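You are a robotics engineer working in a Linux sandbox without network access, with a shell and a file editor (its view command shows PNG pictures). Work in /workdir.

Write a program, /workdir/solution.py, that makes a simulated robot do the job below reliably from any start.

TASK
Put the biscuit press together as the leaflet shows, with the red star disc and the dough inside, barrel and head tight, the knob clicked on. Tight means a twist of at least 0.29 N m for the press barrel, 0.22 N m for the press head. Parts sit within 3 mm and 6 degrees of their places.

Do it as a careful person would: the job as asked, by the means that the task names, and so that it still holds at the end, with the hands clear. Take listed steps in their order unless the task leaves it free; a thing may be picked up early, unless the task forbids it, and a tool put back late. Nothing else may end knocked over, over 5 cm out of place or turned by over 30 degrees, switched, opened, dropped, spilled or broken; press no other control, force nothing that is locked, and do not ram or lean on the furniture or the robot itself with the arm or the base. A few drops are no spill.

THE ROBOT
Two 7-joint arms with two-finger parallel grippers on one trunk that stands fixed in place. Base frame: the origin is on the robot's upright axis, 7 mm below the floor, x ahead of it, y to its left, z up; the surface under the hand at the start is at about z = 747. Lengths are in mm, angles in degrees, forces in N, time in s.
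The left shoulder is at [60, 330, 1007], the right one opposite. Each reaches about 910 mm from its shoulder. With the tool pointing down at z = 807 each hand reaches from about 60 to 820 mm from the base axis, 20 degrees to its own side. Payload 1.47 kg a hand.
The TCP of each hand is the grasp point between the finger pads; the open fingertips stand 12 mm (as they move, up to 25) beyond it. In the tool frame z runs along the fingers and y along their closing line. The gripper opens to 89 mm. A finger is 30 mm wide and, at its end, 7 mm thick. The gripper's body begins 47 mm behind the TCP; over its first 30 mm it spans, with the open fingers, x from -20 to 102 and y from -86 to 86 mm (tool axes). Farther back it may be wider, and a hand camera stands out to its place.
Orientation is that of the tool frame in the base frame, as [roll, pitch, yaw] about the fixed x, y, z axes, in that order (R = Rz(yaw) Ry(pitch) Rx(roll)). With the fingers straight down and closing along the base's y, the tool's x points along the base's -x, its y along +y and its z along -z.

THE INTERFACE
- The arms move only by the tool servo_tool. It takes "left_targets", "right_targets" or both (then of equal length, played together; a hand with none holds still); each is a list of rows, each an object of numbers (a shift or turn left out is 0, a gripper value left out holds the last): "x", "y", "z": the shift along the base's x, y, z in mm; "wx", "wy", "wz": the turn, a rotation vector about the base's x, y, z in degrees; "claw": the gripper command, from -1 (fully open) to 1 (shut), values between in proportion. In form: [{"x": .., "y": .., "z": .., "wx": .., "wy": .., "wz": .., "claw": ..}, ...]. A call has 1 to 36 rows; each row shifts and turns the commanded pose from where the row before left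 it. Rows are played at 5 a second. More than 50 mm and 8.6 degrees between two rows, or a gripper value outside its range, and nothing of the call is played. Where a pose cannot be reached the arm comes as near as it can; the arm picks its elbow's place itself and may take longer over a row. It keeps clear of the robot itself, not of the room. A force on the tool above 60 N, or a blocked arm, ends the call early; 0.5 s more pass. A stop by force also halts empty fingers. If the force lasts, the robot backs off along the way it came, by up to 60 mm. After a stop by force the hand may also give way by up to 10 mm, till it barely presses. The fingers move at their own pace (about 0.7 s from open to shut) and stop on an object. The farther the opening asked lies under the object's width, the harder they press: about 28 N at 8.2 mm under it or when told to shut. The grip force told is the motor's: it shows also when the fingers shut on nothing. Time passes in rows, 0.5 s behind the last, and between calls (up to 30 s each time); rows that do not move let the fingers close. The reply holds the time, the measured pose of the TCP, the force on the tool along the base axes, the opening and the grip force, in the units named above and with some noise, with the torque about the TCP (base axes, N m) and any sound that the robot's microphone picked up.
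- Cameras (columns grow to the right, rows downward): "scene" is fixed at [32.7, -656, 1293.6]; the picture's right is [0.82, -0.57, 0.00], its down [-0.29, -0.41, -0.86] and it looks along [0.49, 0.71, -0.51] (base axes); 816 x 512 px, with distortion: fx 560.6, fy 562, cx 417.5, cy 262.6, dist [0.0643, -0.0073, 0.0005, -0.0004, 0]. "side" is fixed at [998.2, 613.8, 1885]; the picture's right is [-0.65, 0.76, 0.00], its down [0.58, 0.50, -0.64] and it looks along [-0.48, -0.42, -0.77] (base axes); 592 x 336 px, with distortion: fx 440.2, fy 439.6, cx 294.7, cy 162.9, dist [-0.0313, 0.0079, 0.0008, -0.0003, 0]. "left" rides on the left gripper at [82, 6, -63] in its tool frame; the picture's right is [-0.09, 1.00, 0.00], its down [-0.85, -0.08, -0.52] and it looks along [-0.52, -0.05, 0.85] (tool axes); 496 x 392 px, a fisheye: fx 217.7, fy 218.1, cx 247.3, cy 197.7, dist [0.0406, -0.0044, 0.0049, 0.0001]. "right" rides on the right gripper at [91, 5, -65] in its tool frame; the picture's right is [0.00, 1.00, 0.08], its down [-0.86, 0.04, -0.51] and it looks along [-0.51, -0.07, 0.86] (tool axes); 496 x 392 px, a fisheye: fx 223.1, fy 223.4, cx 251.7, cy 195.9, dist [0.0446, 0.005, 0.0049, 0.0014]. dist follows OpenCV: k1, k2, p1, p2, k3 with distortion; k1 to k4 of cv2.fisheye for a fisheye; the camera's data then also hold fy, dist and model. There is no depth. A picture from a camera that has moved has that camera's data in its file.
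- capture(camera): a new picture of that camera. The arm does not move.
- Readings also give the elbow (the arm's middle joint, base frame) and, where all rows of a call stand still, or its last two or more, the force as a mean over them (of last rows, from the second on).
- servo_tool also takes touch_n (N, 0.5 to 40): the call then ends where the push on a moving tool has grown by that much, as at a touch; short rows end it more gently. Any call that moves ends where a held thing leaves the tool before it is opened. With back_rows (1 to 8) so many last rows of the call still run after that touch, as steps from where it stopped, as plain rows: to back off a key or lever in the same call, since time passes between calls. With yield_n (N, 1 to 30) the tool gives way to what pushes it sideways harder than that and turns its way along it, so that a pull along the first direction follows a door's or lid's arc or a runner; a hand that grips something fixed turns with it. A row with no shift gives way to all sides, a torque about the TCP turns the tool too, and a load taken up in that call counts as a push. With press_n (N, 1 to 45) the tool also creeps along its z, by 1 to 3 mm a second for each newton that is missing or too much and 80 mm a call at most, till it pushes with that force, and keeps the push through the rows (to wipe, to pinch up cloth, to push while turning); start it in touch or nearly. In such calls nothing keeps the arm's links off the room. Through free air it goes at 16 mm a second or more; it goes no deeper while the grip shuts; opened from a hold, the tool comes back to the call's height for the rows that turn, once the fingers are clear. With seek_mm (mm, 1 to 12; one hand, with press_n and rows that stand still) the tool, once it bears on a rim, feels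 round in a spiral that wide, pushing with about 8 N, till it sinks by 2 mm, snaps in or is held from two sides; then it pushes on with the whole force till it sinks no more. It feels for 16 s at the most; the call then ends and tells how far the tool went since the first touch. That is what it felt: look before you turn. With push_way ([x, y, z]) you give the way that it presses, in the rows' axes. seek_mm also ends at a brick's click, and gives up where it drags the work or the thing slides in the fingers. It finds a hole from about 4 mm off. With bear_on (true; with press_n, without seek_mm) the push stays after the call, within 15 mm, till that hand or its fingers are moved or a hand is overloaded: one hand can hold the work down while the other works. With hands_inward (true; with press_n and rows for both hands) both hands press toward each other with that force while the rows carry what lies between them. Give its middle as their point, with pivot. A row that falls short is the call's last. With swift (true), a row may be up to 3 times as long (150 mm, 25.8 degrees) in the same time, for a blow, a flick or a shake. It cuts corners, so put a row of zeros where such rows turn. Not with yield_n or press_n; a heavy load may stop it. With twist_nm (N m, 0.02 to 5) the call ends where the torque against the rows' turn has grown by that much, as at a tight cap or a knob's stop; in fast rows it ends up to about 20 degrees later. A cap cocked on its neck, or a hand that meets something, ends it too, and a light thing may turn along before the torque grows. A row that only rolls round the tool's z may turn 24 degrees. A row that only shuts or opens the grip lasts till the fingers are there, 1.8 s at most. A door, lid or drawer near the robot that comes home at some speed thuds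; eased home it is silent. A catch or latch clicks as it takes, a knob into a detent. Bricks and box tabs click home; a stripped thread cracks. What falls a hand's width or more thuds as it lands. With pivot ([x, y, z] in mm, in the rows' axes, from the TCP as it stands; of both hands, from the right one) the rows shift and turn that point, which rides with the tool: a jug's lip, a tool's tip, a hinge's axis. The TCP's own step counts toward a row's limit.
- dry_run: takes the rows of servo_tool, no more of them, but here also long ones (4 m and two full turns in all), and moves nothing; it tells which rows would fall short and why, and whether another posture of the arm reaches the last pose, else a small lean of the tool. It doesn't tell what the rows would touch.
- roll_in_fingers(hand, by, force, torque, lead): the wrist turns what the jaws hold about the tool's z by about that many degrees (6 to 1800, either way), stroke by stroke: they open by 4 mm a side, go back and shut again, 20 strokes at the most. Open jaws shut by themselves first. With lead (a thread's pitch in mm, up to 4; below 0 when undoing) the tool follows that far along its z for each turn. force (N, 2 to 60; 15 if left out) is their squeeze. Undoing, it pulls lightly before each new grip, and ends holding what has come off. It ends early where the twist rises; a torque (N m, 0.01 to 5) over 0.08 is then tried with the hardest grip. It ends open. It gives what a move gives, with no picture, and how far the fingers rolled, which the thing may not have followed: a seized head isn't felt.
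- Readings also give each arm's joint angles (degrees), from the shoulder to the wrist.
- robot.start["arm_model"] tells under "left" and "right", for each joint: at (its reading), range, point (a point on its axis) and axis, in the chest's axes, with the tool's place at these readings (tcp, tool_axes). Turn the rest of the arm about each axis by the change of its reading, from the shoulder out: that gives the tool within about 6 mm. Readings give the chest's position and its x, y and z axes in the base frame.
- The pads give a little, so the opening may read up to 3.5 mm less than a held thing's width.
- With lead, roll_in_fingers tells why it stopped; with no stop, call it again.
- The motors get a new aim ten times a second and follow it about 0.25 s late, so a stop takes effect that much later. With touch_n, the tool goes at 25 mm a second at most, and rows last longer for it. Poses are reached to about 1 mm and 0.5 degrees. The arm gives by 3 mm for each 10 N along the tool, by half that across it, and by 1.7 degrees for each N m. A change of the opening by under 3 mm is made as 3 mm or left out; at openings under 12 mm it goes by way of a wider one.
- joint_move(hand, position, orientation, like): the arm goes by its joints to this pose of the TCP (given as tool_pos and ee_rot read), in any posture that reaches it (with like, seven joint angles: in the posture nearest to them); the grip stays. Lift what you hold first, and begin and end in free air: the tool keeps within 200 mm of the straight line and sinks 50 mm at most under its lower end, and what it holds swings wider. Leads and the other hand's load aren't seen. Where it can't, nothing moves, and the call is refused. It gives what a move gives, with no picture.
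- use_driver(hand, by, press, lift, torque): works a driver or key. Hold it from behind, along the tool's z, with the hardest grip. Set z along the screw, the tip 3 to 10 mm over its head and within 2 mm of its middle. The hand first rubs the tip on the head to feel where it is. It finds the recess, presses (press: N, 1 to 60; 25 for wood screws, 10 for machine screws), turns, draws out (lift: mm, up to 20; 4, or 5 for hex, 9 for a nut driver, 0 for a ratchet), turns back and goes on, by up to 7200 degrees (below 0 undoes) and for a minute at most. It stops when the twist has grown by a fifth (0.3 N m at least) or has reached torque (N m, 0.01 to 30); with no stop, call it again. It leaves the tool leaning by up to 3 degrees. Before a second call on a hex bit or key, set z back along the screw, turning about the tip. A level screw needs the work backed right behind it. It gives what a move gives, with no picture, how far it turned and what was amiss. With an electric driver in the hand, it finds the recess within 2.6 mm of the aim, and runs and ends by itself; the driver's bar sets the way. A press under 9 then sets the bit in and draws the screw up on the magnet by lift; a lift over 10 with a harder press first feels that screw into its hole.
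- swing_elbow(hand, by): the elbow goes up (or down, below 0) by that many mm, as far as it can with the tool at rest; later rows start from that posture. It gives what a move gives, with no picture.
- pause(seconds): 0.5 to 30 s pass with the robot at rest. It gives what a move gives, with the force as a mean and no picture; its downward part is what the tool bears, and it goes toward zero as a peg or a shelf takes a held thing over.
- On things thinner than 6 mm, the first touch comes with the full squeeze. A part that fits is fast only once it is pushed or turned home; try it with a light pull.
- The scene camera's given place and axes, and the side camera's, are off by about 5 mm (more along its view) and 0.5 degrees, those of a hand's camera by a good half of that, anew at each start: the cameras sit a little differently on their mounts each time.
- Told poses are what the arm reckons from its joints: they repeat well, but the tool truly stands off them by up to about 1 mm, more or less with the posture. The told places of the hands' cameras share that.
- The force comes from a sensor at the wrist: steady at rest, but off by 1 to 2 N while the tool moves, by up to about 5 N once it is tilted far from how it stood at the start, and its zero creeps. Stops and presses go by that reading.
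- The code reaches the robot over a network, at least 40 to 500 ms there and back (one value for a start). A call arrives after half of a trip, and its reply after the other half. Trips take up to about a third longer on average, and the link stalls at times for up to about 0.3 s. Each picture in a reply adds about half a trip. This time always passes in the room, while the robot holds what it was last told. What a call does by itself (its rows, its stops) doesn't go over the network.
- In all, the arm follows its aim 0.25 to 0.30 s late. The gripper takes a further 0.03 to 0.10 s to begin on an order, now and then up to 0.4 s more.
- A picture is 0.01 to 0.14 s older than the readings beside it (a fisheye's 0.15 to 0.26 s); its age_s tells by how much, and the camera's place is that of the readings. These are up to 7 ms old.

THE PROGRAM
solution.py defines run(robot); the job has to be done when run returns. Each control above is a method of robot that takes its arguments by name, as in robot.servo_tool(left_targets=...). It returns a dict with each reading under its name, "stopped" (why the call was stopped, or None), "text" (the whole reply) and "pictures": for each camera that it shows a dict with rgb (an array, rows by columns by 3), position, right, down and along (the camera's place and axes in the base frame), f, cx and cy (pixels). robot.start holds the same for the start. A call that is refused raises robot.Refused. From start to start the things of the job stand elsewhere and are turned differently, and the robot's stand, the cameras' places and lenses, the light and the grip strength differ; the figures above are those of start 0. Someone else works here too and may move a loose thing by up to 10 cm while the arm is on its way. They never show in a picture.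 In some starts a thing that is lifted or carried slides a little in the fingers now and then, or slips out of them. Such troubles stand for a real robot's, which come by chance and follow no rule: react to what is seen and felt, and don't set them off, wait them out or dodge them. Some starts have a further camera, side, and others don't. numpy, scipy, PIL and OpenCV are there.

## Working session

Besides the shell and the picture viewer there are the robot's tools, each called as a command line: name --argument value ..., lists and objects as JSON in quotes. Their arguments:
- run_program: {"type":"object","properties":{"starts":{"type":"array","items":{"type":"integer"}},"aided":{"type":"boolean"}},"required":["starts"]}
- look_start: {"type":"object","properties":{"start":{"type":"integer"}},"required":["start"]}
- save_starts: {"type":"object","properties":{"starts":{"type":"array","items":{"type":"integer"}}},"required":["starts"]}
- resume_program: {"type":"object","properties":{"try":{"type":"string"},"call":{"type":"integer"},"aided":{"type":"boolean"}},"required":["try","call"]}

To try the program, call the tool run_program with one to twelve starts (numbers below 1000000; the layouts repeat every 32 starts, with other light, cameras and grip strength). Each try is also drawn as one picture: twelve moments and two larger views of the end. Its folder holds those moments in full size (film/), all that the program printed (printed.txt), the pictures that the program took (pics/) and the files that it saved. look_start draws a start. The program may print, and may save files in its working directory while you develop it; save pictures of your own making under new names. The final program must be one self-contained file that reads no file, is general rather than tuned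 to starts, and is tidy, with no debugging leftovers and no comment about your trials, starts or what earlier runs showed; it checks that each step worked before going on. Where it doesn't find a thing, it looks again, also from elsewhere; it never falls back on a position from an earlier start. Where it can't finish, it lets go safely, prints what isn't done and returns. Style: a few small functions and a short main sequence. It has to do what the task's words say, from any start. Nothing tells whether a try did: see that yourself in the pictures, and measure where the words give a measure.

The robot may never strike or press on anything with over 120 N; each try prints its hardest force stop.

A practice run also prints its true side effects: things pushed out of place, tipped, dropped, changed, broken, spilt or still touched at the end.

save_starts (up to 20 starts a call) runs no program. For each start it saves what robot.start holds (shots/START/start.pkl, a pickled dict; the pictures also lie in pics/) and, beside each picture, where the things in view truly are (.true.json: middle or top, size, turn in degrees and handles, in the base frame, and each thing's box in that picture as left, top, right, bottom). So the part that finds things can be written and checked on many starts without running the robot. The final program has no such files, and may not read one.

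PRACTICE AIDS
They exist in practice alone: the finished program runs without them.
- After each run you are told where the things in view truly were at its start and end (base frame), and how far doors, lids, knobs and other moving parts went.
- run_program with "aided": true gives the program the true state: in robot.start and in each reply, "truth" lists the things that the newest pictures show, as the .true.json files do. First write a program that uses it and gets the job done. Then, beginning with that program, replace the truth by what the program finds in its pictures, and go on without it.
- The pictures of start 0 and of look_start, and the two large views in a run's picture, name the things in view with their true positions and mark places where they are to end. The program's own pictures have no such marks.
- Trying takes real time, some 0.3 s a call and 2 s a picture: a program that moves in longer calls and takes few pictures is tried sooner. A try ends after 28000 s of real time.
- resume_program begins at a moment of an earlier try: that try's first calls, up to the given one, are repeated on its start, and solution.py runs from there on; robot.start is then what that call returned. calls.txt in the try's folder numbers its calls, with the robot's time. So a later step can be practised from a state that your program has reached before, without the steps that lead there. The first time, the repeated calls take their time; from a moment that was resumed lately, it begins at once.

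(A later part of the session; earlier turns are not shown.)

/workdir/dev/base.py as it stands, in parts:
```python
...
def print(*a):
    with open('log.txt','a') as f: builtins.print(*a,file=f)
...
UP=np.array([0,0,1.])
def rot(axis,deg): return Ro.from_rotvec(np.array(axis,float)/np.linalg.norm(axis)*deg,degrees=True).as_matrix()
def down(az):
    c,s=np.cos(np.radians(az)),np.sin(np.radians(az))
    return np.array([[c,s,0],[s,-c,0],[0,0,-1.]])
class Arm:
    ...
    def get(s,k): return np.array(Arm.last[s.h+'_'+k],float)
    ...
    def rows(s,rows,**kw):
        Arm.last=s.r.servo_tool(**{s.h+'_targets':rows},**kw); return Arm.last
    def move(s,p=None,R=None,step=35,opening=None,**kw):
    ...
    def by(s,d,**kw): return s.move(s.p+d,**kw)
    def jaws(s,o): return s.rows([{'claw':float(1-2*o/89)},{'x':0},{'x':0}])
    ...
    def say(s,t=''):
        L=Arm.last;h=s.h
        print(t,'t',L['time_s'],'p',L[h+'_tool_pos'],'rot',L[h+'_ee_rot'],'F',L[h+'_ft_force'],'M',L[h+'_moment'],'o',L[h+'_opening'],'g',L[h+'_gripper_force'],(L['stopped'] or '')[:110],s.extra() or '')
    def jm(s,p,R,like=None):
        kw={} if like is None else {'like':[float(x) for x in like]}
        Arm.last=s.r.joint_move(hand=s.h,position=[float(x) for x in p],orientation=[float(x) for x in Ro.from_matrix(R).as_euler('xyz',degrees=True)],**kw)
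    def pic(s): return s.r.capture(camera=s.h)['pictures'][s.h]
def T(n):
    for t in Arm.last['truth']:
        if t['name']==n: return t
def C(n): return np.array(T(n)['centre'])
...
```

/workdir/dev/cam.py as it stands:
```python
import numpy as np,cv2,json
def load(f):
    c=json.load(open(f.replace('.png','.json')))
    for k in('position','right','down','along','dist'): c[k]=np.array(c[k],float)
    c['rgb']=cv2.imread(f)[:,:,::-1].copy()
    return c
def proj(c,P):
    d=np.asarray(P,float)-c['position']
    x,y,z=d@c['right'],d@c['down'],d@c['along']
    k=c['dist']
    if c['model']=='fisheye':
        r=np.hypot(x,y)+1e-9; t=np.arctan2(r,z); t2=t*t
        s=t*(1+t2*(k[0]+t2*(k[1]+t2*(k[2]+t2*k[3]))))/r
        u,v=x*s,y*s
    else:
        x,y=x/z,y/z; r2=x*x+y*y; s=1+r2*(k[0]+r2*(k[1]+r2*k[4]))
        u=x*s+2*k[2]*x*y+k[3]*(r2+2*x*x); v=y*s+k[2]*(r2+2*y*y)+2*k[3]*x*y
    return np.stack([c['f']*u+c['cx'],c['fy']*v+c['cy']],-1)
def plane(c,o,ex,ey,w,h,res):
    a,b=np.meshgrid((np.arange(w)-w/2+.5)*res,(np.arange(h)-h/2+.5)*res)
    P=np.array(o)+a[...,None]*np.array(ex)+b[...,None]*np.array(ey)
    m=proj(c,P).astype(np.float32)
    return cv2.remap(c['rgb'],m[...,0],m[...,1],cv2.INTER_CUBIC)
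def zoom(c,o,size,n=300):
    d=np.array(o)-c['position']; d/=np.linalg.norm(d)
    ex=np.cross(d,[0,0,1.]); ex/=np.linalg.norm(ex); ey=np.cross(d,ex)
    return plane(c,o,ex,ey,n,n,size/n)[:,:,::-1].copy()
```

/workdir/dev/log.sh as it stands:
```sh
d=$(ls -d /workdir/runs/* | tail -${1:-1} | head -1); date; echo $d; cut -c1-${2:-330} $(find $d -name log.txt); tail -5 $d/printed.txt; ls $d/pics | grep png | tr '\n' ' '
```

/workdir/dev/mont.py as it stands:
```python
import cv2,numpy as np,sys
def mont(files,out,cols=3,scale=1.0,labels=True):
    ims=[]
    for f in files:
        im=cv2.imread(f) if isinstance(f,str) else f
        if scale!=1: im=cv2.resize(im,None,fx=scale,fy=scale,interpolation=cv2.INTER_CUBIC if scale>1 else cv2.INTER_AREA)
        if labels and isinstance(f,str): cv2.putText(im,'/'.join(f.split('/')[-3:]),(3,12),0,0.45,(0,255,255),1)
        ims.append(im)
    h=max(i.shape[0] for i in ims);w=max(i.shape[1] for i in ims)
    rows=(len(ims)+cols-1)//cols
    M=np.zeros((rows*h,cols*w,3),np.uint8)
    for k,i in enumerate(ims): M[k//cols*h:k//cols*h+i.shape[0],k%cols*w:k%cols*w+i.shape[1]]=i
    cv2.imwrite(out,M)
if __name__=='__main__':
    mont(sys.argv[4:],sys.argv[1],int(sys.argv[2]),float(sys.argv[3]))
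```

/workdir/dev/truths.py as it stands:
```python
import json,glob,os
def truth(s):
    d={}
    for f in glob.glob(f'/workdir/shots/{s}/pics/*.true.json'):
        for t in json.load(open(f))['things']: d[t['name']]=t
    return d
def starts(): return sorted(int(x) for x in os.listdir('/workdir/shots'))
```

resume_program --try "runs/005_start12" --call 49 --aided true

```text
start 12: the program ran to its end; ended at 279 s after 47 calls; force stops 0; side effects: the hand isn't clear of press barrel; picture: runs/006_start12/film.png
truly, at the start (base frame, mm): press foot ring middle [507.0, -23.0, 750.0], turned 30.0 degrees; star disc middle [381.0, 294.0, 767.0], turned -107.0 degrees; sealing ring middle [472.0, 253.0, 765.0], turned 129.0 degrees; dough log middle [584.0, 435.0, 763.0], turned 63.0 degrees; plunger middle [395.0, -222.0, 802.0], turned 28.0 degrees; stop collar middle [334.0, -210.0, 759.0], turned 89.0 degrees; press barrel middle [592.0, 322.0, 774.0], turned -97.0 degrees; press head middle [468.0, -416.0, 745.0], turned 63.0 degrees; plunger knob middle [345.0, -410.0, 750.0], turned -37.0 degrees; diamond disc middle [390.0, 237.0, 767.0], turned -83.0 degrees; disc stand middle [471.0, 307.0, 751.0], turned -83.0 degrees; flower disc middle [375.0, 355.0, 767.0], turned -83.0 degrees; plunger stand middle [432.0, -288.0, 749.0], turned -91.0 degrees; biscuit press leaflet middle [765.0, -132.0, 869.0], turned -82.0 degrees
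truly, at the end (base frame, mm): press foot ring middle [508.0, -27.0, 750.0], turned 34.0 degrees; star disc middle [508.0, -27.0, 749.0], turned -102.0 degrees; sealing ring middle [508.0, -28.0, 753.0], turned 135.0 degrees; dough log middle [584.0, 435.0, 763.0], turned 63.0 degrees; plunger middle [395.0, -222.0, 802.0], turned 28.0 degrees; stop collar middle [334.0, -210.0, 759.0], turned 89.0 degrees; press barrel middle [508.0, -27.0, 811.0], turned 73.0 degrees; press head middle [468.0, -416.0, 745.0], turned 63.0 degrees; plunger knob middle [345.0, -410.0, 750.0], turned -37.0 degrees; plunger stand middle [432.0, -288.0, 749.0], turned -91.0 degrees; biscuit press leaflet middle [765.0, -132.0, 869.0], turned -82.0 degrees; diamond disc middle [390.0, 237.0, 767.0], turned -83.0 degrees; disc stand middle [471.0, 307.0, 751.0], turned -83.0 degrees; flower disc middle [375.0, 355.0, 767.0], turned -83.0 degrees
```

```bash
cd /workdir; sh dev/log.sh 1 420; d=$(ls -d runs/* | tail -1); tail -8 $d/calls.txt; python3 dev/mont.py v/a.png 2 1 $(ls $d/pics/*.png | grep -v 000_ | tail -4)
```

```text
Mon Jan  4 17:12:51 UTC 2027
/workdir/runs/006_start12
0 [0. 0. 0.] [0. 0. 0.]
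0.2 [0. 0. 0.] [0. 0. 0.]
0.2 [0. 0. 0.] [0. 0. 0.]
0.5 [ 0.5  1.  -0.1] [0.5 1.  0. ]
1 [-0.3  1.2  0.1] [-0.2  1.1  0. ]
2 [-0.2  1.8  0.1] [-0.1  1.6  0.1]
3 [-0.1  2.6  0. ] [-0.1  2.5  0. ]
-0.3 [0. 0. 0.] [0. 0. 0.]
-0.3 [0. 0. 0.] [ 0.  -0.1  0. ]
-1 [-0.4 -0.9  0. ] [-0.4 -0.8  0. ]
0.5 [0. 0. 0.] [0. 0. 0.]
-3 [ 0.  -2.4  0.1] [ 0.1 -2.4  0.1]
5 [0.8 4.9 0. ] [0.8 4.8 0. ]
-5 [-0.4 -4.7 -0.1] [-0.4 -4.7 -0.1]
set t 116.1 p [509.3, -18.7, 838.9] rot [-179.9, 40.0, 80.3] F [-0.3, -0.8, -0.1] M [-0.04, -0.05, 0.02] o 43.7 g 27.8 stopped in row 10 (left hand): the force on the tool changed by as much as was asked; the commanded pose now l 
    press barrel ([508.0, -24.0, 811.0], 69.0, 0, [761.0, 861.0], '')
    press foot ring ([508.0, -23.0, 750.0], 30.0, 0, [737.0, 764.0], '')
    press barrel ([508.0, -23.0, 811.0], 69.0, 0, [761.0, 861.0], '')
[ 0.93  0.16 -0.34]
 t 126.5 p [380.5, -100.4, 937.4] rot [-180.0, -69.9, 10.0] F [0.4, -1.0, 1.9] M [0.01, 0.3, 0.15] o 88.9 g 0.1  
[160.7  71.6 -85.7 155.6 150.    3.8 -65.1] [-186.1 -187.9 1095.9]
SHORT right [445.07 -34.1  782.02] [436.2 -43.1 803.3] None {'right hand out of reach, approached as far as the arm can': "row 6 (row 6: the arm would meet the robot's body; short by 25.0 mm and 0.0 degrees)"}
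 t 129.3 p [436.2, -43.1, 803.3] rot [179.8, -70.0, 10.2] F [0.7, -1.2, 2.0] M [0.02, 0.33, 0.19] o 88.9 g 0.0  {'right hand out of reach, approached as far as the arm can': "row 6 (row 6: the arm would meet the robot's body; short by 25.0 mm and 0.0 degrees)"}
SHORT right [500.6  -24.31 761.5 ] [435.9 -43.  803.6] None {'right hand out of reach, approached as far as the arm can': "row 1 (row 1: the arm would meet the robot's body; short by 26.0 mm and 0.0 degrees)"}
 t 130.2 p [435.9, -43.0, 803.6] rot [179.9, -69.9, 10.1] F [0.7, -1.2, 1.9] M [0.02, 0.31, 0.2] o 88.9 g 0.1  {'right hand out of reach, approached as far as the arm can': "row 1 (row 1: the arm would meet the robot's body; short by 26.0 mm and 0.0 degrees)"}
[157.  117.1 -57.3 141.6 134.6  23.4  -3.5] [-150.8 -192.1  847.9]
hold t 132.2 p [435.9, -43.0, 803.7] rot [179.9, -69.9, 10.1] F [0.8, -1.2, 2.0] M [0.02, 0.34, 0.2] o 0.0 g 18.8  
    press barrel ([508.0, -23.0, 811.0], 69.0, 0, [761.0, 861.0], '')
    press foot ring ([508.0, -23.0, 750.0], 30.0, 0, [737.0, 763.0], '')
 t 133.6 p [507.8, -22.9, 864.8] rot [180.0, 0.0, 89.9] F [-0.4, -0.4, -0.3] M [0.06, -0.06, 0.0] o 59.7 g 0.1  
roll t 176.1 p [507.7, -22.1, 863.9] rot [-179.6, 0.2, -90.3] F [-0.8, -0.6, 0.2] M [0.1, -0.12, -0.01] o 65.1 g 0.1  {'fingers rolled': 720.0, 'strokes': 5}
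 t 176.1 p [435.9, -43.0, 803.7] rot [179.9, -69.9, 10.1] F [0.6, -0.9, 2.2] M [0.0, 0.36, 0.15] o 0.0 g 19.1  {'fingers rolled': 720.0, 'strokes': 5}
    press barrel ([508.0, -23.0, 811.0], 69.0, 0, [761.0, 861.0], '')
    press foot ring ([508.0, -23.0, 750.0], 30.0, 0, [737.0, 763.0], '')
['time_s: 176.1', 'fingers rolled: 720.0', 'strokes: 5']
roll t 227.4 p [507.3, -23.0, 863.8] rot [-179.1, 0.3, -90.6] F [-0.3, -0.6, -0.1] M [0.09, -0.06, -0.01] o 65.5 g 0.1  {'fingers rolled': 720.0, 'strokes': 6}
 t 227.4 p [435.9, -43.0, 803.7] rot [179.9, -69.9, 10.1] F [1.0, -1.1, 2.2] M [0.01, 0.37, 0.19] o 0.0 g 18.9  {'fingers rolled': 720.0, 'strokes': 6}
    press barrel ([508.0, -25.0, 811.0], 68.0, 0, [761.0, 861.0], '')
    press foot ring ([508.0, -25.0, 750.0], 30.0, 0, [737.0, 763.0], '')
['time_s: 227.4', 'fingers rolled: 720.0', 'strokes: 6']
roll t 278.4 p [507.2, -24.2, 866.7] rot [-178.2, 0.5, -92.0] F [-0.3, -0.9, -0.1] M [0.14, -0.03, -0.01] o 65.9 g 0.0  {'fingers rolled': 720.0, 'strokes': 6}
 t 278.4 p [435.9, -43.0, 803.7] rot [179.9, -69.9, 10.1] F [1.0, -1.2, 2.3] M [0.01, 0.39, 0.21] o 0.0 g 19.4  {'fingers rolled': 720.0, 'strokes': 6}
    press barrel ([508.0, -27.0, 811.0], 73.0, 0, [761.0, 861.0], '')
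    press foot ring ([508.0, -27.0, 750.0], 34.0, 0, [737.0, 763.0], '')
['time_s: 278.4', 'fingers rolled: 720.0', 'strokes: 6']
061_right.png 101_left.png 113_scene.png 114_right.png 115_left.png 122_scene.png 89 133.6 s servo_tool
90 133.8 s capture
91 134.2 s capture
92 134.6 s capture
93 176.1 s roll_in_fingers
94 227.4 s roll_in_fingers
95 278.4 s roll_in_fingers
96 278.6 s capture
```

View /workdir/v/a.png

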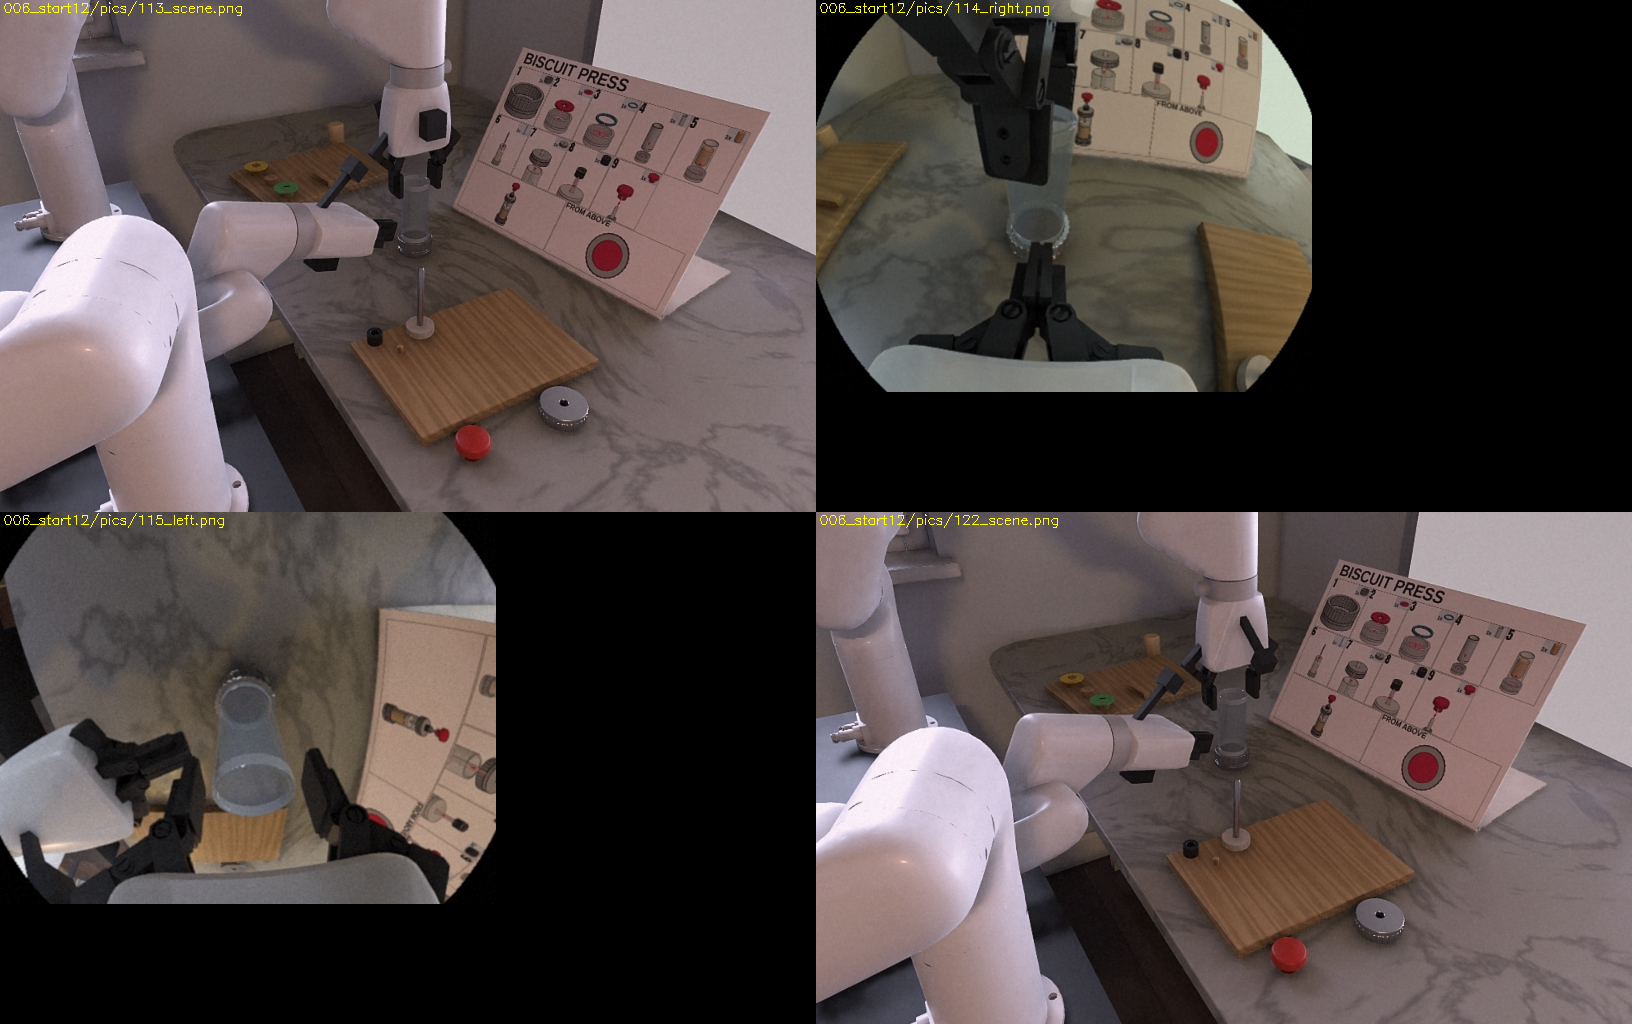

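```bash
cd /workdir; cat > dev/e4.py <<'E'
def rel():
    return (T('press barrel')['yaw']-T('press foot ring')['yaw'])%360, T('press foot ring')['yaw'], T('press barrel')['foot_top_z'][0],T('press barrel')['tilt']
def run(robot):
    L=Arm(robot,'left');R=Arm(robot,'right')
    L.jaws(0); L.say(); print(Arm.last["left joints allow a turn about the tool's z of"])
    for pr in (5,15,30,44):
        for i in range(3):
            L.rows([{'x':0}]*3+[{'wz':-10}]*6,press_n=pr,bear_on=True); L.say(f'p{pr}'); print(rel())
        L.jaws(55); L.say('open'); L.rows([{'wz':20}]*9); L.jaws(0)
E
cat dev/base.py dev/e4.py > solution.py
```

```text
(no output)
```

resume_program --try "runs/006_start12" --call 89 --aided true

```text
start 12: the program ran to its end; ended at 192 s after 27 calls; force stops 0; side effects: press barrel is still touched; press barrel was turned back after it was tightened; picture: runs/007_start12/film.png
truly, at the start (base frame, mm): press foot ring middle [507.0, -23.0, 750.0], turned 30.0 degrees; star disc middle [381.0, 294.0, 767.0], turned -107.0 degrees; sealing ring middle [472.0, 253.0, 765.0], turned 129.0 degrees; dough log middle [584.0, 435.0, 763.0], turned 63.0 degrees; plunger middle [395.0, -222.0, 802.0], turned 28.0 degrees; stop collar middle [334.0, -210.0, 759.0], turned 89.0 degrees; press barrel middle [592.0, 322.0, 774.0], turned -97.0 degrees; press head middle [468.0, -416.0, 745.0], turned 63.0 degrees; plunger knob middle [345.0, -410.0, 750.0], turned -37.0 degrees; diamond disc middle [390.0, 237.0, 767.0], turned -83.0 degrees; disc stand middle [471.0, 307.0, 751.0], turned -83.0 degrees; flower disc middle [375.0, 355.0, 767.0], turned -83.0 degrees; plunger stand middle [432.0, -288.0, 749.0],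 turned -91.0 degrees; biscuit press leaflet middle [765.0, -132.0, 869.0], turned -82.0 degrees
truly, at the end (base frame, mm): press foot ring middle [522.0, -5.0, 750.0], turned -10.0 degrees; star disc middle [521.0, -6.0, 750.0], turned -148.0 degrees; sealing ring middle [521.0, -6.0, 753.0], turned 88.0 degrees; dough log middle [584.0, 435.0, 763.0], turned 63.0 degrees; plunger middle [395.0, -222.0, 802.0], turned 28.0 degrees; stop collar middle [334.0, -210.0, 759.0], turned 89.0 degrees; press barrel middle [521.0, -5.0, 808.0], turned -63.0 degrees; press head middle [468.0, -416.0, 745.0], turned 63.0 degrees; plunger knob middle [345.0, -410.0, 750.0], turned -37.0 degrees; plunger stand middle [432.0, -288.0, 749.0], turned -91.0 degrees; biscuit press leaflet middle [765.0, -132.0, 869.0], turned -82.0 degrees; diamond disc middle [390.0, 237.0, 767.0], turned -83.0 degrees; disc stand middle [471.0, 307.0, 751.0], turned -83.0 degrees; flower disc middle [375.0, 355.0, 767.0], turned -83.0 degrees
```

```bash
cd /workdir; sh dev/log.sh 1 300
```

```text
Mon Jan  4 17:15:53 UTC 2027
/workdir/runs/007_start12
 t 137.9 p [508.0, -22.9, 865.3] rot [180.0, 0.0, 89.9] F [-0.6, -0.4, -0.3] M [0.05, -0.09, -0.01] o 44.5 g 27.5  
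[340.0, -40.0]
p5 t 140.4 p [508.8, -23.6, 865.1] rot [179.9, 0.0, 30.1] F [-1.0, -0.5, 4.3] M [0.15, 0.03, 0.0] o 44.5 g 27.7  
(12.0, -2.0, 761.0, 0)
p5 t 143.0 p [508.0, -23.9, 864.9] rot [-180.0, -0.2, -29.8] F [-0.8, -0.8, 4.4] M [0.15, 0.02, 0.0] o 44.5 g 27.6  
(351.0, -41.0, 761.0, 0)
p5 t 145.6 p [508.4, -24.2, 864.7] rot [180.0, -0.3, -89.7] F [-1.0, -0.5, 4.2] M [0.14, -0.01, 0.02] o 44.5 g 27.9  
(326.0, -76.0, 761.0, 0)
open t 147.1 p [508.0, -22.7, 861.7] rot [180.0, -0.3, -89.7] F [-0.6, -0.4, -0.2] M [0.07, -0.09, 0.0] o 55.4 g 0.0  
p15 t 153.8 p [510.4, -25.9, 860.8] rot [179.6, -0.3, 30.1] F [0.3, -0.5, 14.2] M [0.21, 0.12, 0.02] o 44.5 g 27.7  
(267.0, -77.0, 760.0, 0)
p15 t 156.3 p [510.5, -26.1, 860.3] rot [179.7, -0.9, -29.8] F [-0.9, -1.2, 14.9] M [0.17, 0.01, 0.03] o 44.5 g 27.8  
(207.0, -77.0, 760.0, 0)
p15 t 158.9 p [510.4, -26.4, 859.4] rot [-179.6, -0.8, -89.6] F [-0.4, -1.1, 15.2] M [-0.01, 0.19, 0.01] o 44.5 g 28.0  
(148.0, -78.0, 759.0, 0)
open t 160.4 p [508.3, -23.1, 848.8] rot [179.9, -0.1, -90.0] F [-0.5, -0.5, -0.2] M [0.07, -0.09, -0.01] o 55.4 g 0.1  
p30 t 167.1 p [514.3, -28.2, 847.0] rot [178.8, -0.5, 30.1] F [1.0, -1.3, 28.0] M [0.3, 0.21, 0.03] o 44.5 g 27.5  
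(89.0, -79.0, 759.0, 0)
p30 t 169.7 p [513.0, -28.9, 841.0] rot [179.7, -1.6, -30.1] F [-0.6, -1.5, 24.6] M [0.13, -0.1, 0.02] o 44.5 g 28.5  
(32.0, -80.0, 758.0, 0)
p30 t 172.2 p [511.3, -29.7, 831.8] rot [-179.3, -0.8, -90.0] F [-2.9, -0.2, 29.4] M [0.03, 0.11, 0.03] o 43.7 g 26.6  
(338.0, -80.0, 758.0, 0)
open t 173.8 p [508.4, -23.3, 811.7] rot [-180.0, 0.1, -90.0] F [-0.5, -0.5, -0.3] M [0.08, -0.07, -0.01] o 55.0 g 0.0  
p44 t 180.8 p [515.5, -30.4, 811.2] rot [179.5, -0.8, 30.3] F [-5.4, 2.6, 45.1] M [0.86, 0.49, 0.11] o 41.0 g 27.4  
(304.0, -66.0, 758.0, 0)
p44 t 183.3 p [519.1, -30.0, 810.7] rot [-179.9, -2.2, -29.2] F [-0.1, 3.6, 43.1] M [0.25, -0.02, 0.09] o 40.6 g 27.7  
(268.0, -90.0, 757.0, 2)
p44 t 185.9 p [519.4, -33.1, 810.8] rot [-178.7, -2.1, -89.8] F [2.6, -0.9, 44.5] M [-0.17, 0.38, 0.09] o 40.6 g 27.1  
(235.0, -117.0, 757.0, 2)
open t 187.5 p [519.6, -33.4, 810.6] rot [-178.8, -1.9, -89.7] F [3.4, -1.5, 44.2] M [-0.11, 0.3, 0.03] o 55.4 g 0.1  ls: cannot access '/workdir/runs/007_start12/pics': No such file or directory
```

```bash
cd /workdir
cat > dev/kin.py <<'E'
import numpy as np, cv2
class Chain:
    def __init__(s,m,chest=(0,0,1007)):
        s.at=np.array(m['at']); s.lo,s.hi=np.array(m['range']).T; s.pt=np.array(m['point'])+chest; s.ax=np.array(m['axis']); s.ax/=np.linalg.norm(s.ax,axis=1)[:,None]
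        s.tcp=np.array(m['tcp'])+chest; s.R0=np.array(m['tool_axes']).T; s.sg=s.ax[0,2]
    def fk(s,q):
        R=np.eye(3);t=np.zeros(3);P=[];A=[]
        for p,a,d in zip(s.pt,s.ax,np.radians(q-s.at)):
            P.append(R@p+t);A.append(R@a)
            R=R@cv2.Rodrigues(a*d)[0]; t=P[-1]-R@p
        return R@s.tcp+t,R@s.R0,np.array(P),np.array(A)
    def ik(s,p,R,q,rest=None,n=60):
        q=np.array(q,float)
        for i in range(n):
            t,Rt,P,A=s.fk(q)
            e=np.r_[(p-t)/300,cv2.Rodrigues(R@Rt.T)[0][:,0]]
            J=np.r_[np.cross(A,t-P).T/300,A.T]
            Ji=J.T@np.linalg.inv(J@J.T+1e-3*np.eye(6))
            d=np.degrees(Ji@e)
            if rest is not None and i<n-15: d+=(np.eye(7)-Ji@J)@(rest(q))
            elif np.abs(e).max()<1e-3: return q
            q=np.clip(q+d*min(1,25/np.abs(d).max()),s.lo+3,s.hi-3)
    def seed(s,p,R):
        w=p-R[:,2]*247-s.pt[0]; az=np.degrees(np.arctan2(w[1],w[0]))
        z=R[:,2]; ax=np.cross(z,[0,0,-1.]); n=np.linalg.norm(ax)
        x=cv2.Rodrigues(ax/(n+1e-9)*np.arctan2(n,-z[2]))[0]@R[:,0]
        j7=(az-np.degrees(np.arctan2(x[1],x[0]))+180)%360-180
        return np.array([s.sg*az,10,0,80,0,70,s.sg*j7])
    def solve(s,p,R):
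        return s.ik(np.array(p,float),R,s.seed(np.array(p,float),R),rest=lambda q:-q*[0,0,.5,0,0,0,0],n=40)
E
python3 - <<'E'
import sys,pickle; sys.path.insert(0,'dev')
from kin import *; from base import rot,down,UP
np.set_printoptions(precision=0,suppress=True,linewidth=200)
st=pickle.load(open('shots/12/start.pkl','rb'))
c=Chain(st['arm_model']['left'])
print(c.fk(np.array([-19.1,23.7,50.6,115.2,31.4,40.7,84.7]))[:2])
for site in ([420,0],[500,0],[620,0],[500,150]):
  print(site)
  for az in (-30,-45,-60,-75,-90,-105,-120,-135):
    R=rot(UP,az)@rot([0,1,0],-70)@down(0); p=np.array(site+[760.])
    q=c.solve(p,R)
    print(az,q,None if q is None else c.fk(q)[2][[3,5]].ravel())
E
cat > dev/e5.py <<'E'
def run(robot):
    L=Arm(robot,'left');R=Arm(robot,'right')
    K={h:Chain(robot.start['arm_model'][h]) for h in('left','right')}
    def go(A,p,Rm):
        q=K[A.h].solve(p,Rm); t=Arm.last['time_s']; q0=A.get('joint angles')
        try: A.jm(p,Rm,q)
        except robot.Refused as e: print('refused',e); return
        print(q0,q,A.get('joint angles'),Arm.last['time_s']-t); A.say(); A.rows([{'x':0}])
    go(R,[450,-170,1000],rot([1,0,0],90)@down(90))
    for az,o in ((0,89),(90,89),(90,55),(90,0),(-90,55)):
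        go(L,[450,60,1000],down(az)); L.jaws(o); R.pic()
    go(L,[450,250,1000],down(-10)); R.pic()
E
cat dev/base.py dev/kin.py dev/e5.py > solution.py
```

```text
(array([508., -19., 911.]), array([[ 0.,  1., -0.],
       [ 1., -0., -1.],
       [-1., -0., -1.]]))
[420, 0]
-30 None None
-45 [ 41.  57.  -0. 143.  -4. -90.  -1.] [ 269.  151. 1122.  236.  181.  773.]
-60 None None
-75 [  24.   29.   -0.  141.  126.   64. -171.] [ 231.  253. 1238.  355.  196.  915.]
-90 [  20.   33.    0.  133.  104.   66. -165.] [ 250.  261. 1226.  400.  207.  913.]
-105 [  18.   37.    0.  123.   85.   70. -159.] [ 269.  264. 1208.  448.  207.  911.]
-120 [  17.   43.    0.  111.   70.   77. -155.] [ 288.  260. 1185.  496.  197.  909.]
-135 [  18.   50.    0.   98.   57.   87. -151.] [ 306.  250. 1155.  542.  173.  907.]
[500, 0]
-30 [ 42.  57.   0. 133.  12. -79.   2.] [ 263.  146. 1124.  278.  131.  773.]
-45 [ 31.  57.  -0. 132. -14. -79.  -2.] [ 296.  190. 1124.  316.  180.  773.]
-60 [  26.   32.   -0.  133.  142.   58. -170.] [ 241.  242. 1227.  386.  172.  915.]
-75 [  20.   35.    0.  127.  118.   61. -164.] [ 259.  256. 1216.  426.  194.  913.]
-90 [  17.   40.    0.  118.   98.   65. -157.] [ 278.  265. 1199.  470.  208.  910.]
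-105 [  14.   46.    0.  107.   80.   73. -151.] [ 298.  269. 1175.  518.  212.  907.]
-120 [  14.   53.    0.   92.   66.   82. -146.] [ 318.  266. 1141.  569.  203.  904.]
-135 [  15.   62.    0.   74.   55.   94. -143.] [ 335.  257. 1096.  617.  181.  902.]
[620, 0]
-30 [ 31.  60.  -0. 114.   1. -64.  -0.] [ 301.  186. 1106.  397.  129.  773.]
-45 [ 18.  61.   3. 111. -26. -62.   1.] [ 327.  239. 1101.  439.  183.  773.]
-60 [  21.   44.    0.  110.  130.   51. -159.] [ 285.  245. 1183.  492.  166.  911.]
-75 [  16.   48.    0.  103.  108.   57. -150.] [ 302.  259. 1166.  529.  192.  906.]
-90 [  13.   54.    0.   91.   89.   66. -142.] [ 321.  270. 1138.  574.  211.  901.]
-105 [  11.   63.    0.   74.   73.   78. -136.] [ 340.  275. 1094.  624.  220.  896.]
-120 [  10.   79.    0.   45.   63.   94. -128.] [ 353.  276. 1012.  676.  217.  888.]
-135 None None
[500, 150]
-30 [ 17.  58.  -2. 144. -14. -91.  -4.] [ 324.  252. 1120.  274.  274.  773.]
-45 None None
-60 [   1.   29.   -0.  141.  118.   65. -170.] [ 248.  325. 1238.  386.  322.  915.]
-75 [  -2.   33.    0.  132.   97.   67. -164.] [ 263.  338. 1224.  426.  344.  913.]
-90 [  -4.   38.    0.  122.   79.   73. -159.] [ 281.  345. 1205.  472.  358.  911.]
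-105 [  -4.   44.    0.  109.   65.   80. -155.] [ 301.  346. 1181.  522.  360.  909.]
-120 [  -2.   51.    0.   96.   53.   89. -152.] [ 321.  340. 1151.  574.  349.  908.]
-135 [   1.   59.    0.   80.   43.  100. -151.] [ 338.  327. 1114.  622.  324.  907.]
```

run_program --starts '[9]' --aided true

```text
start 9: the program ran to its end; ended at 32 s after 27 calls; force stops 0; side effects: none; picture: runs/008_start9/film.png
truly, at the start (base frame, mm): press foot ring middle [587.0, 116.0, 745.0], turned 115.0 degrees; star disc middle [407.0, 443.0, 762.0], turned -72.0 degrees; sealing ring middle [503.0, 421.0, 761.0], turned -71.0 degrees; dough log middle [630.0, 336.0, 758.0], turned 58.0 degrees; plunger middle [502.0, -108.0, 797.0], turned -117.0 degrees; stop collar middle [667.0, -70.0, 739.0], turned -71.0 degrees; press barrel middle [408.0, 255.0, 754.0], turned -7.0 degrees; press head middle [452.0, -330.0, 740.0], turned 15.0 degrees; plunger knob middle [377.0, -147.0, 746.0], turned -173.0 degrees; diamond disc middle [421.0, 387.0, 762.0], turned -74.0 degrees; plunger stand middle [572.0, -158.0, 744.0], turned -126.0 degrees; flower disc middle [387.0, 499.0, 762.0], turned -74.0 degrees; disc stand middle [489.0, 468.0, 746.0], turned -74.0 degrees
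truly, at the end (base frame, mm): press foot ring middle [587.0, 116.0, 745.0], turned 115.0 degrees; star disc middle [407.0, 443.0, 762.0], turned -72.0 degrees; sealing ring middle [503.0, 421.0, 761.0], turned -71.0 degrees; dough log middle [630.0, 336.0, 758.0], turned 58.0 degrees; plunger middle [502.0, -108.0, 797.0], turned -117.0 degrees; stop collar middle [667.0, -70.0, 739.0], turned -71.0 degrees; press barrel middle [408.0, 255.0, 754.0], turned -7.0 degrees; press head middle [452.0, -330.0, 740.0], turned 15.0 degrees; plunger knob middle [377.0, -147.0, 746.0], turned -173.0 degrees; diamond disc middle [421.0, 387.0, 762.0], turned -74.0 degrees; plunger stand middle [572.0, -158.0, 744.0], turned -126.0 degrees; disc stand middle [489.0, 468.0, 746.0], turned -74.0 degrees; flower disc middle [387.0, 499.0, 762.0], turned -74.0 degrees; biscuit press leaflet middle [812.0, 160.0, 865.0], turned -89.0 degrees
solution.py:87: UserWarning: Gimbal lock detected. Setting third angle to zero since it is not possible to uniquely determine all angles.
  go(R,[450,-170,1000],rot([1,0,0],90)@down(90))
```

```bash
cd /workdir; sh dev/log.sh 1 250;  python3 - <<'E'
import sys,glob; sys.path.insert(0,'dev')
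from cam import *; from mont import mont
d=sorted(glob.glob('runs/*'))[-1]
fs=[f for f in sorted(glob.glob(d+'/pics/*right.png')) if '000_' not in f]
ims=[]
for f in fs[:5]:
    im=plane(load(f),[450,60,1100],[1,0,0],[0,0,-1],390,480,2/3)[:,:,::-1].copy()
    im=(255*(im/255.)**0.6).astype(np.uint8)
    for x in range(-120,121,20):
        for z in range(-40,260,20): cv2.circle(im,(int(195+x*1.5),int(240-(z-100)*1.5)),2 if x%100==0 and z%100==0 else 1,(0,0,255) if x and z else (0,255,0),-1)
    ims.append(im)
mont(ims,'v/a.png',5)
E
```

```text
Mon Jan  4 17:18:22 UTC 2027
/workdir/runs/008_start9
[  45.8   -7.9  -16.7  117.9   -2.4   69.7 -149.9] [ -14.1     7.47    0.    136.     78.59   98.35 -144.29] [ -11.6    7.7   -2.7  135.8   78.7   98.8 -144.3] 2.4
 t 4.5 p [450.4, -170.7, 999.6] rot [137.4, -90.0, 132.7] F [-0.4, 0.4, 0.1] M [0.03, 0.05, -0.15] o 88.7 g 0.1  
[-31.5 -29.   22.5 129.8  10.9  77.4 166.1] [ 34.69  -0.25  -0.   111.75  -0.    68.5   34.69] [ 25.9  -0.3   8.8 111.8   0.2  68.4  34.6] 3.3999999999999995
 t 8.7 p [450.0, 59.1, 1000.2] rot [179.8, -0.1, 0.0] F [0.1, -0.2, 0.1] M [0.02, 0.02, 0.0] o 88.7 g 0.1  
[ 25.8  -0.3   8.8 111.8   0.2  68.3  34.6] [ 34.7   -0.23  -0.   111.73  -0.    68.51 124.7 ] [ 25.   -0.1   9.5 111.6   0.2  68.6 124.5] 2.700000000000001
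 t 13.4 p [450.6, 60.3, 999.4] rot [-179.8, 0.1, 90.1] F [0.0, -0.1, 0.0] M [0.02, 0.0, -0.01] o 88.7 g 0.0  
[ 25.   -0.1   9.5 111.6   0.2  68.6 124.4] [ 34.7   -0.23  -0.   111.73  -0.    68.51 124.7 ] [ 25.   -0.1   9.5 111.6   0.2  68.6 124.4] 1.0999999999999996
 t 16.5 p [450.6, 60.2, 999.6] rot [-179.8, 0.1, 90.0] F [0.0, -0.1, 0.0] M [0.02, 0.0, 0.0] o 88.7 g 0.0  
[ 25.   -0.1   9.5 111.6   0.2  68.6 124.4] [ 34.7   -0.23  -0.   111.73  -0.    68.51 124.7 ] [ 25.   -0.1   9.5 111.6   0.2  68.6 124.4] 1.1000000000000014
 t 20.0 p [450.6, 60.2, 999.6] rot [-179.8, 0.1, 90.0] F [0.0, -0.1, 0.1] M [0.03, 0.0, -0.01] o 54.7 g 0.1  
[ 25.   -0.1   9.5 111.6   0.2  68.6 124.4] [ 34.68  -0.24  -0.   111.74  -0.    68.51 -55.32] [ 24.1  -0.2  10.6 111.7  -0.2  68.5 -55.1] 4.400000000000002
 t 26.8 p [450.4, 60.0, 999.8] rot [-179.9, 0.2, -89.9] F [0.0, -0.2, 0.0] M [0.03, 0.01, 0.0] o 0.0 g 21.8  
[ 24.1  -0.2  10.6 111.7  -0.2  68.5 -55.1] [ 11.59 -14.87  -0.   126.94  -0.    67.94   1.58] [  9.6 -15.1   1.8 127.3   0.5  67.7   1.1] 2.0
 t 31.2 p [449.2, 250.0, 999.7] rot [-180.0, -0.2, -10.0] F [0.1, -0.1, 0.1] M [0.03, 0.01, 0.0] o 55.3 g 0.1  
solution.py:87: UserWarning: Gimbal lock detected. Setting third angle to zero since it is not possible to uniquely determine all angles.
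  go(R,[450,-170,1000],rot([1,0,0],90)@down(90))
000_left.png 000_right.png 000_scene.png 000_side.png 010_right.png 014_right.png 019_right.png 024_right.png 029_right.png 032_right.png 
```

View /workdir/v/a.png

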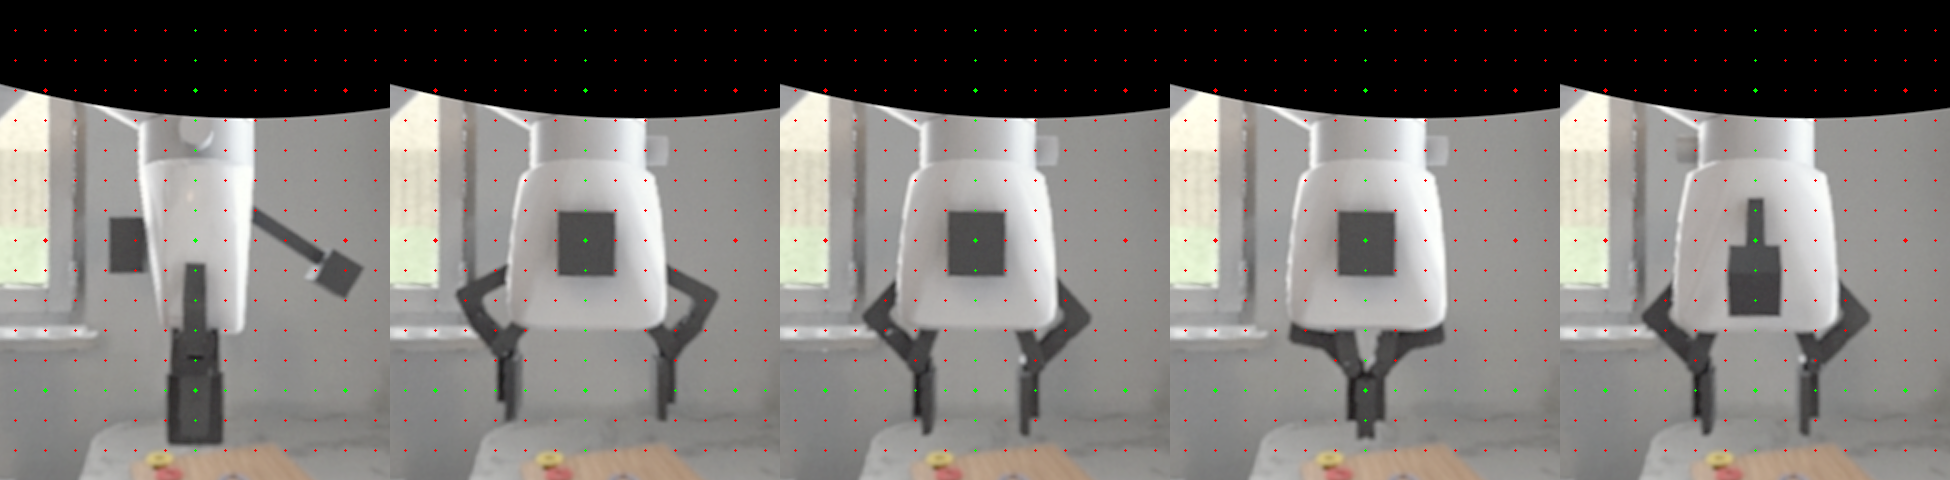

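```bash
cd /workdir
python3 - <<'E'
import sys,pickle; sys.path.insert(0,'dev')
from truths import *; import numpy as np
from scipy.spatial.transform import Rotation as Ro
np.set_printoptions(precision=2,suppress=True,linewidth=200)
A=[];B=[]
for s in starts():
    st=pickle.load(open(f'shots/{s}/start.pkl','rb'))
    for h in('left','right'):
        R=Ro.from_euler('xyz',st[h+'_ee_rot'],degrees=True).as_matrix(); c=st['pictures'][h]
        A.append(np.r_[R.T@(c['position']-st[h+'_tool_pos']),R.T@c['along'],c['f'],c['rgb'].shape[:2],c['rgb'].mean()])
    B.append(np.r_[st['left_tool_pos'],st['right_tool_pos'],len(st['pictures']),st['chest position'],st['arm_model']['left']['point'][0]])
A=np.array(A);print(A.min(0),A.mean(0),A.max(0),sep='\n');B=np.array(B);print(B.min(0),B.mean(0),B.max(0),sep='\n')
E
grep -n "" runs/006_start12/calls.txt | sed -n 77,86p
cat > dev/e6.py <<'E'
def rel():
    return (T('press barrel')['yaw']-T('press foot ring')['yaw'])%360, T('press foot ring')['yaw'], T('press barrel')['foot_top_z'][0],T('press barrel')['tilt'],C('press foot ring')
def run(robot):
    L=Arm(robot,'left');R=Arm(robot,'right')
    K={h:Chain(MODEL[h]) for h in('left','right')}
    def go(A,p,Rm):
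        q=K[A.h].solve(p,Rm); A.jm(p,Rm,q); print(q,A.get('joint angles'))
    f=C('press foot ring'); tz=737; top=T('press barrel')['foot_top_z'][1]
    Rh=rot(UP,110)@rot([0,1,0],45)@down(0); back=np.array([np.cos(np.radians(110)),np.sin(np.radians(110)),0])
    g=np.array([f[0],f[1],tz+36])+back*13
    L.move(g+back*50+UP*40,Rh,opening=75); L.move(g+back*40); L.move(g,step=10); L.say(); print(L.get('joint angles')); L.jaws(0); L.say('hold'); print(rel())
    go(R,[f[0]-50,f[1]-100,tz+260],down(-25)); R.move([f[0],f[1],top+60],opening=56); R.move([f[0],f[1],top+6]); R.say(); robot.capture(camera='scene'); L.pic()
    print(robot.dry_run(right_targets=[{'wz':10}]*18)['text'][:200]); print(robot.dry_run(right_targets=[{'wz':-10}]*18)['text'][:200])
    for i in range(12):
        R.jaws(0); r=R.rows([{'wz':-15,'z':-0.125}]*6,twist_nm=0.15); R.say(); print(rel())
        if r['stopped']: break
        R.jaws(56); R.rows([{'wz':22.5}]*4)
    for i in range(12):
        R.rows([{'wz':-3},{'x':0},{'x':0}]); R.say(); print(rel(),L.get('moment'),L.get('ft_force'))
        if R.get('moment')[2]>0.4: break
    R.jaws(56); print(rel()); R.by([0,0,60]); L.jaws(75); L.by(back*50); L.by([0,0,100]); print(rel())
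E
python3 -c "
import pickle;print('MODEL=',pickle.load(open('shots/12/start.pkl','rb'))['arm_model'])" > dev/model12.py
cat dev/base.py dev/kin.py dev/model12.py dev/e6.py > solution.py
```

```text
[ 82.4   -5.82 -70.5   -0.59  -0.07   0.81 212.9  392.   496.    61.12]
[ 89.04  -0.46 -67.06  -0.51  -0.     0.86 233.55 392.   496.   101.26]
[ 95.89   5.76 -63.5   -0.44   0.06   0.9  250.6  392.   496.   143.21]
[ 261.2   46.6  987.8  371.9 -333.5  979.1    4.    -0.2   -0.2 1006.9   60.   330.     0. ]
[ 419.62  223.08 1046.49  439.57 -162.54 1040.36    4.      0.03   -0.   1006.98   60.    330.      0.  ]
[ 569.4  676.7 1100.6  523.8   33.9 1102.7    4.     0.3    0.2 1007.1   60.   330.     0. ]
77:77 110.5 s pause
78:78 111.7 s servo_tool
79:79 113.4 s pause
80:80 116.1 s servo_tool
81:81 116.3 s capture
82:82 118.4 s servo_tool
83:83 119.9 s servo_tool
84:84 122.1 s servo_tool
85:85 126.5 s servo_tool
86:86 129.3 s servo_tool
```

resume_program --try "runs/006_start12" --call 83 --aided true

```text
start 12: the program ran to its end; ended at 218 s after 60 calls; force stops 0; side effects: none; picture: runs/009_start12/film.png
truly, at the start (base frame, mm): press foot ring middle [507.0, -23.0, 750.0], turned 30.0 degrees; star disc middle [381.0, 294.0, 767.0], turned -107.0 degrees; sealing ring middle [472.0, 253.0, 765.0], turned 129.0 degrees; dough log middle [584.0, 435.0, 763.0], turned 63.0 degrees; plunger middle [395.0, -222.0, 802.0], turned 28.0 degrees; stop collar middle [334.0, -210.0, 759.0], turned 89.0 degrees; press barrel middle [592.0, 322.0, 774.0], turned -97.0 degrees; press head middle [468.0, -416.0, 745.0], turned 63.0 degrees; plunger knob middle [345.0, -410.0, 750.0], turned -37.0 degrees; diamond disc middle [390.0,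 237.0, 767.0], turned -83.0 degrees; disc stand middle [471.0, 307.0, 751.0], turned -83.0 degrees; flower disc middle [375.0, 355.0, 767.0], turned -83.0 degrees; plunger stand middle [432.0, -288.0, 749.0], turned -91.0 degrees; biscuit press leaflet middle [765.0, -132.0, 869.0], turned -82.0 degrees
truly, at the end (base frame, mm): press foot ring middle [509.0, -22.0, 750.0], turned 31.0 degrees; star disc middle [509.0, -22.0, 749.0], turned -106.0 degrees; sealing ring middle [509.0, -23.0, 753.0], turned 129.0 degrees; dough log middle [584.0, 435.0, 763.0], turned 63.0 degrees; plunger middle [395.0, -222.0, 802.0], turned 28.0 degrees; stop collar middle [334.0, -210.0, 759.0], turned 89.0 degrees; press barrel middle [509.0, -22.0, 804.0], turned -83.0 degrees; press head middle [468.0, -416.0, 745.0], turned 63.0 degrees; plunger knob middle [345.0, -410.0, 750.0], turned -37.0 degrees; diamond disc middle [390.0, 237.0, 767.0], turned -83.0 degrees; biscuit press leaflet middle [765.0, -132.0, 869.0], turned -82.0 degrees; disc stand middle [471.0, 307.0, 751.0], turned -83.0 degrees; plunger stand middle [432.0, -288.0, 749.0], turned -91.0 degrees; flower disc middle [375.0, 355.0, 767.0], turned -83.0 degrees
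```

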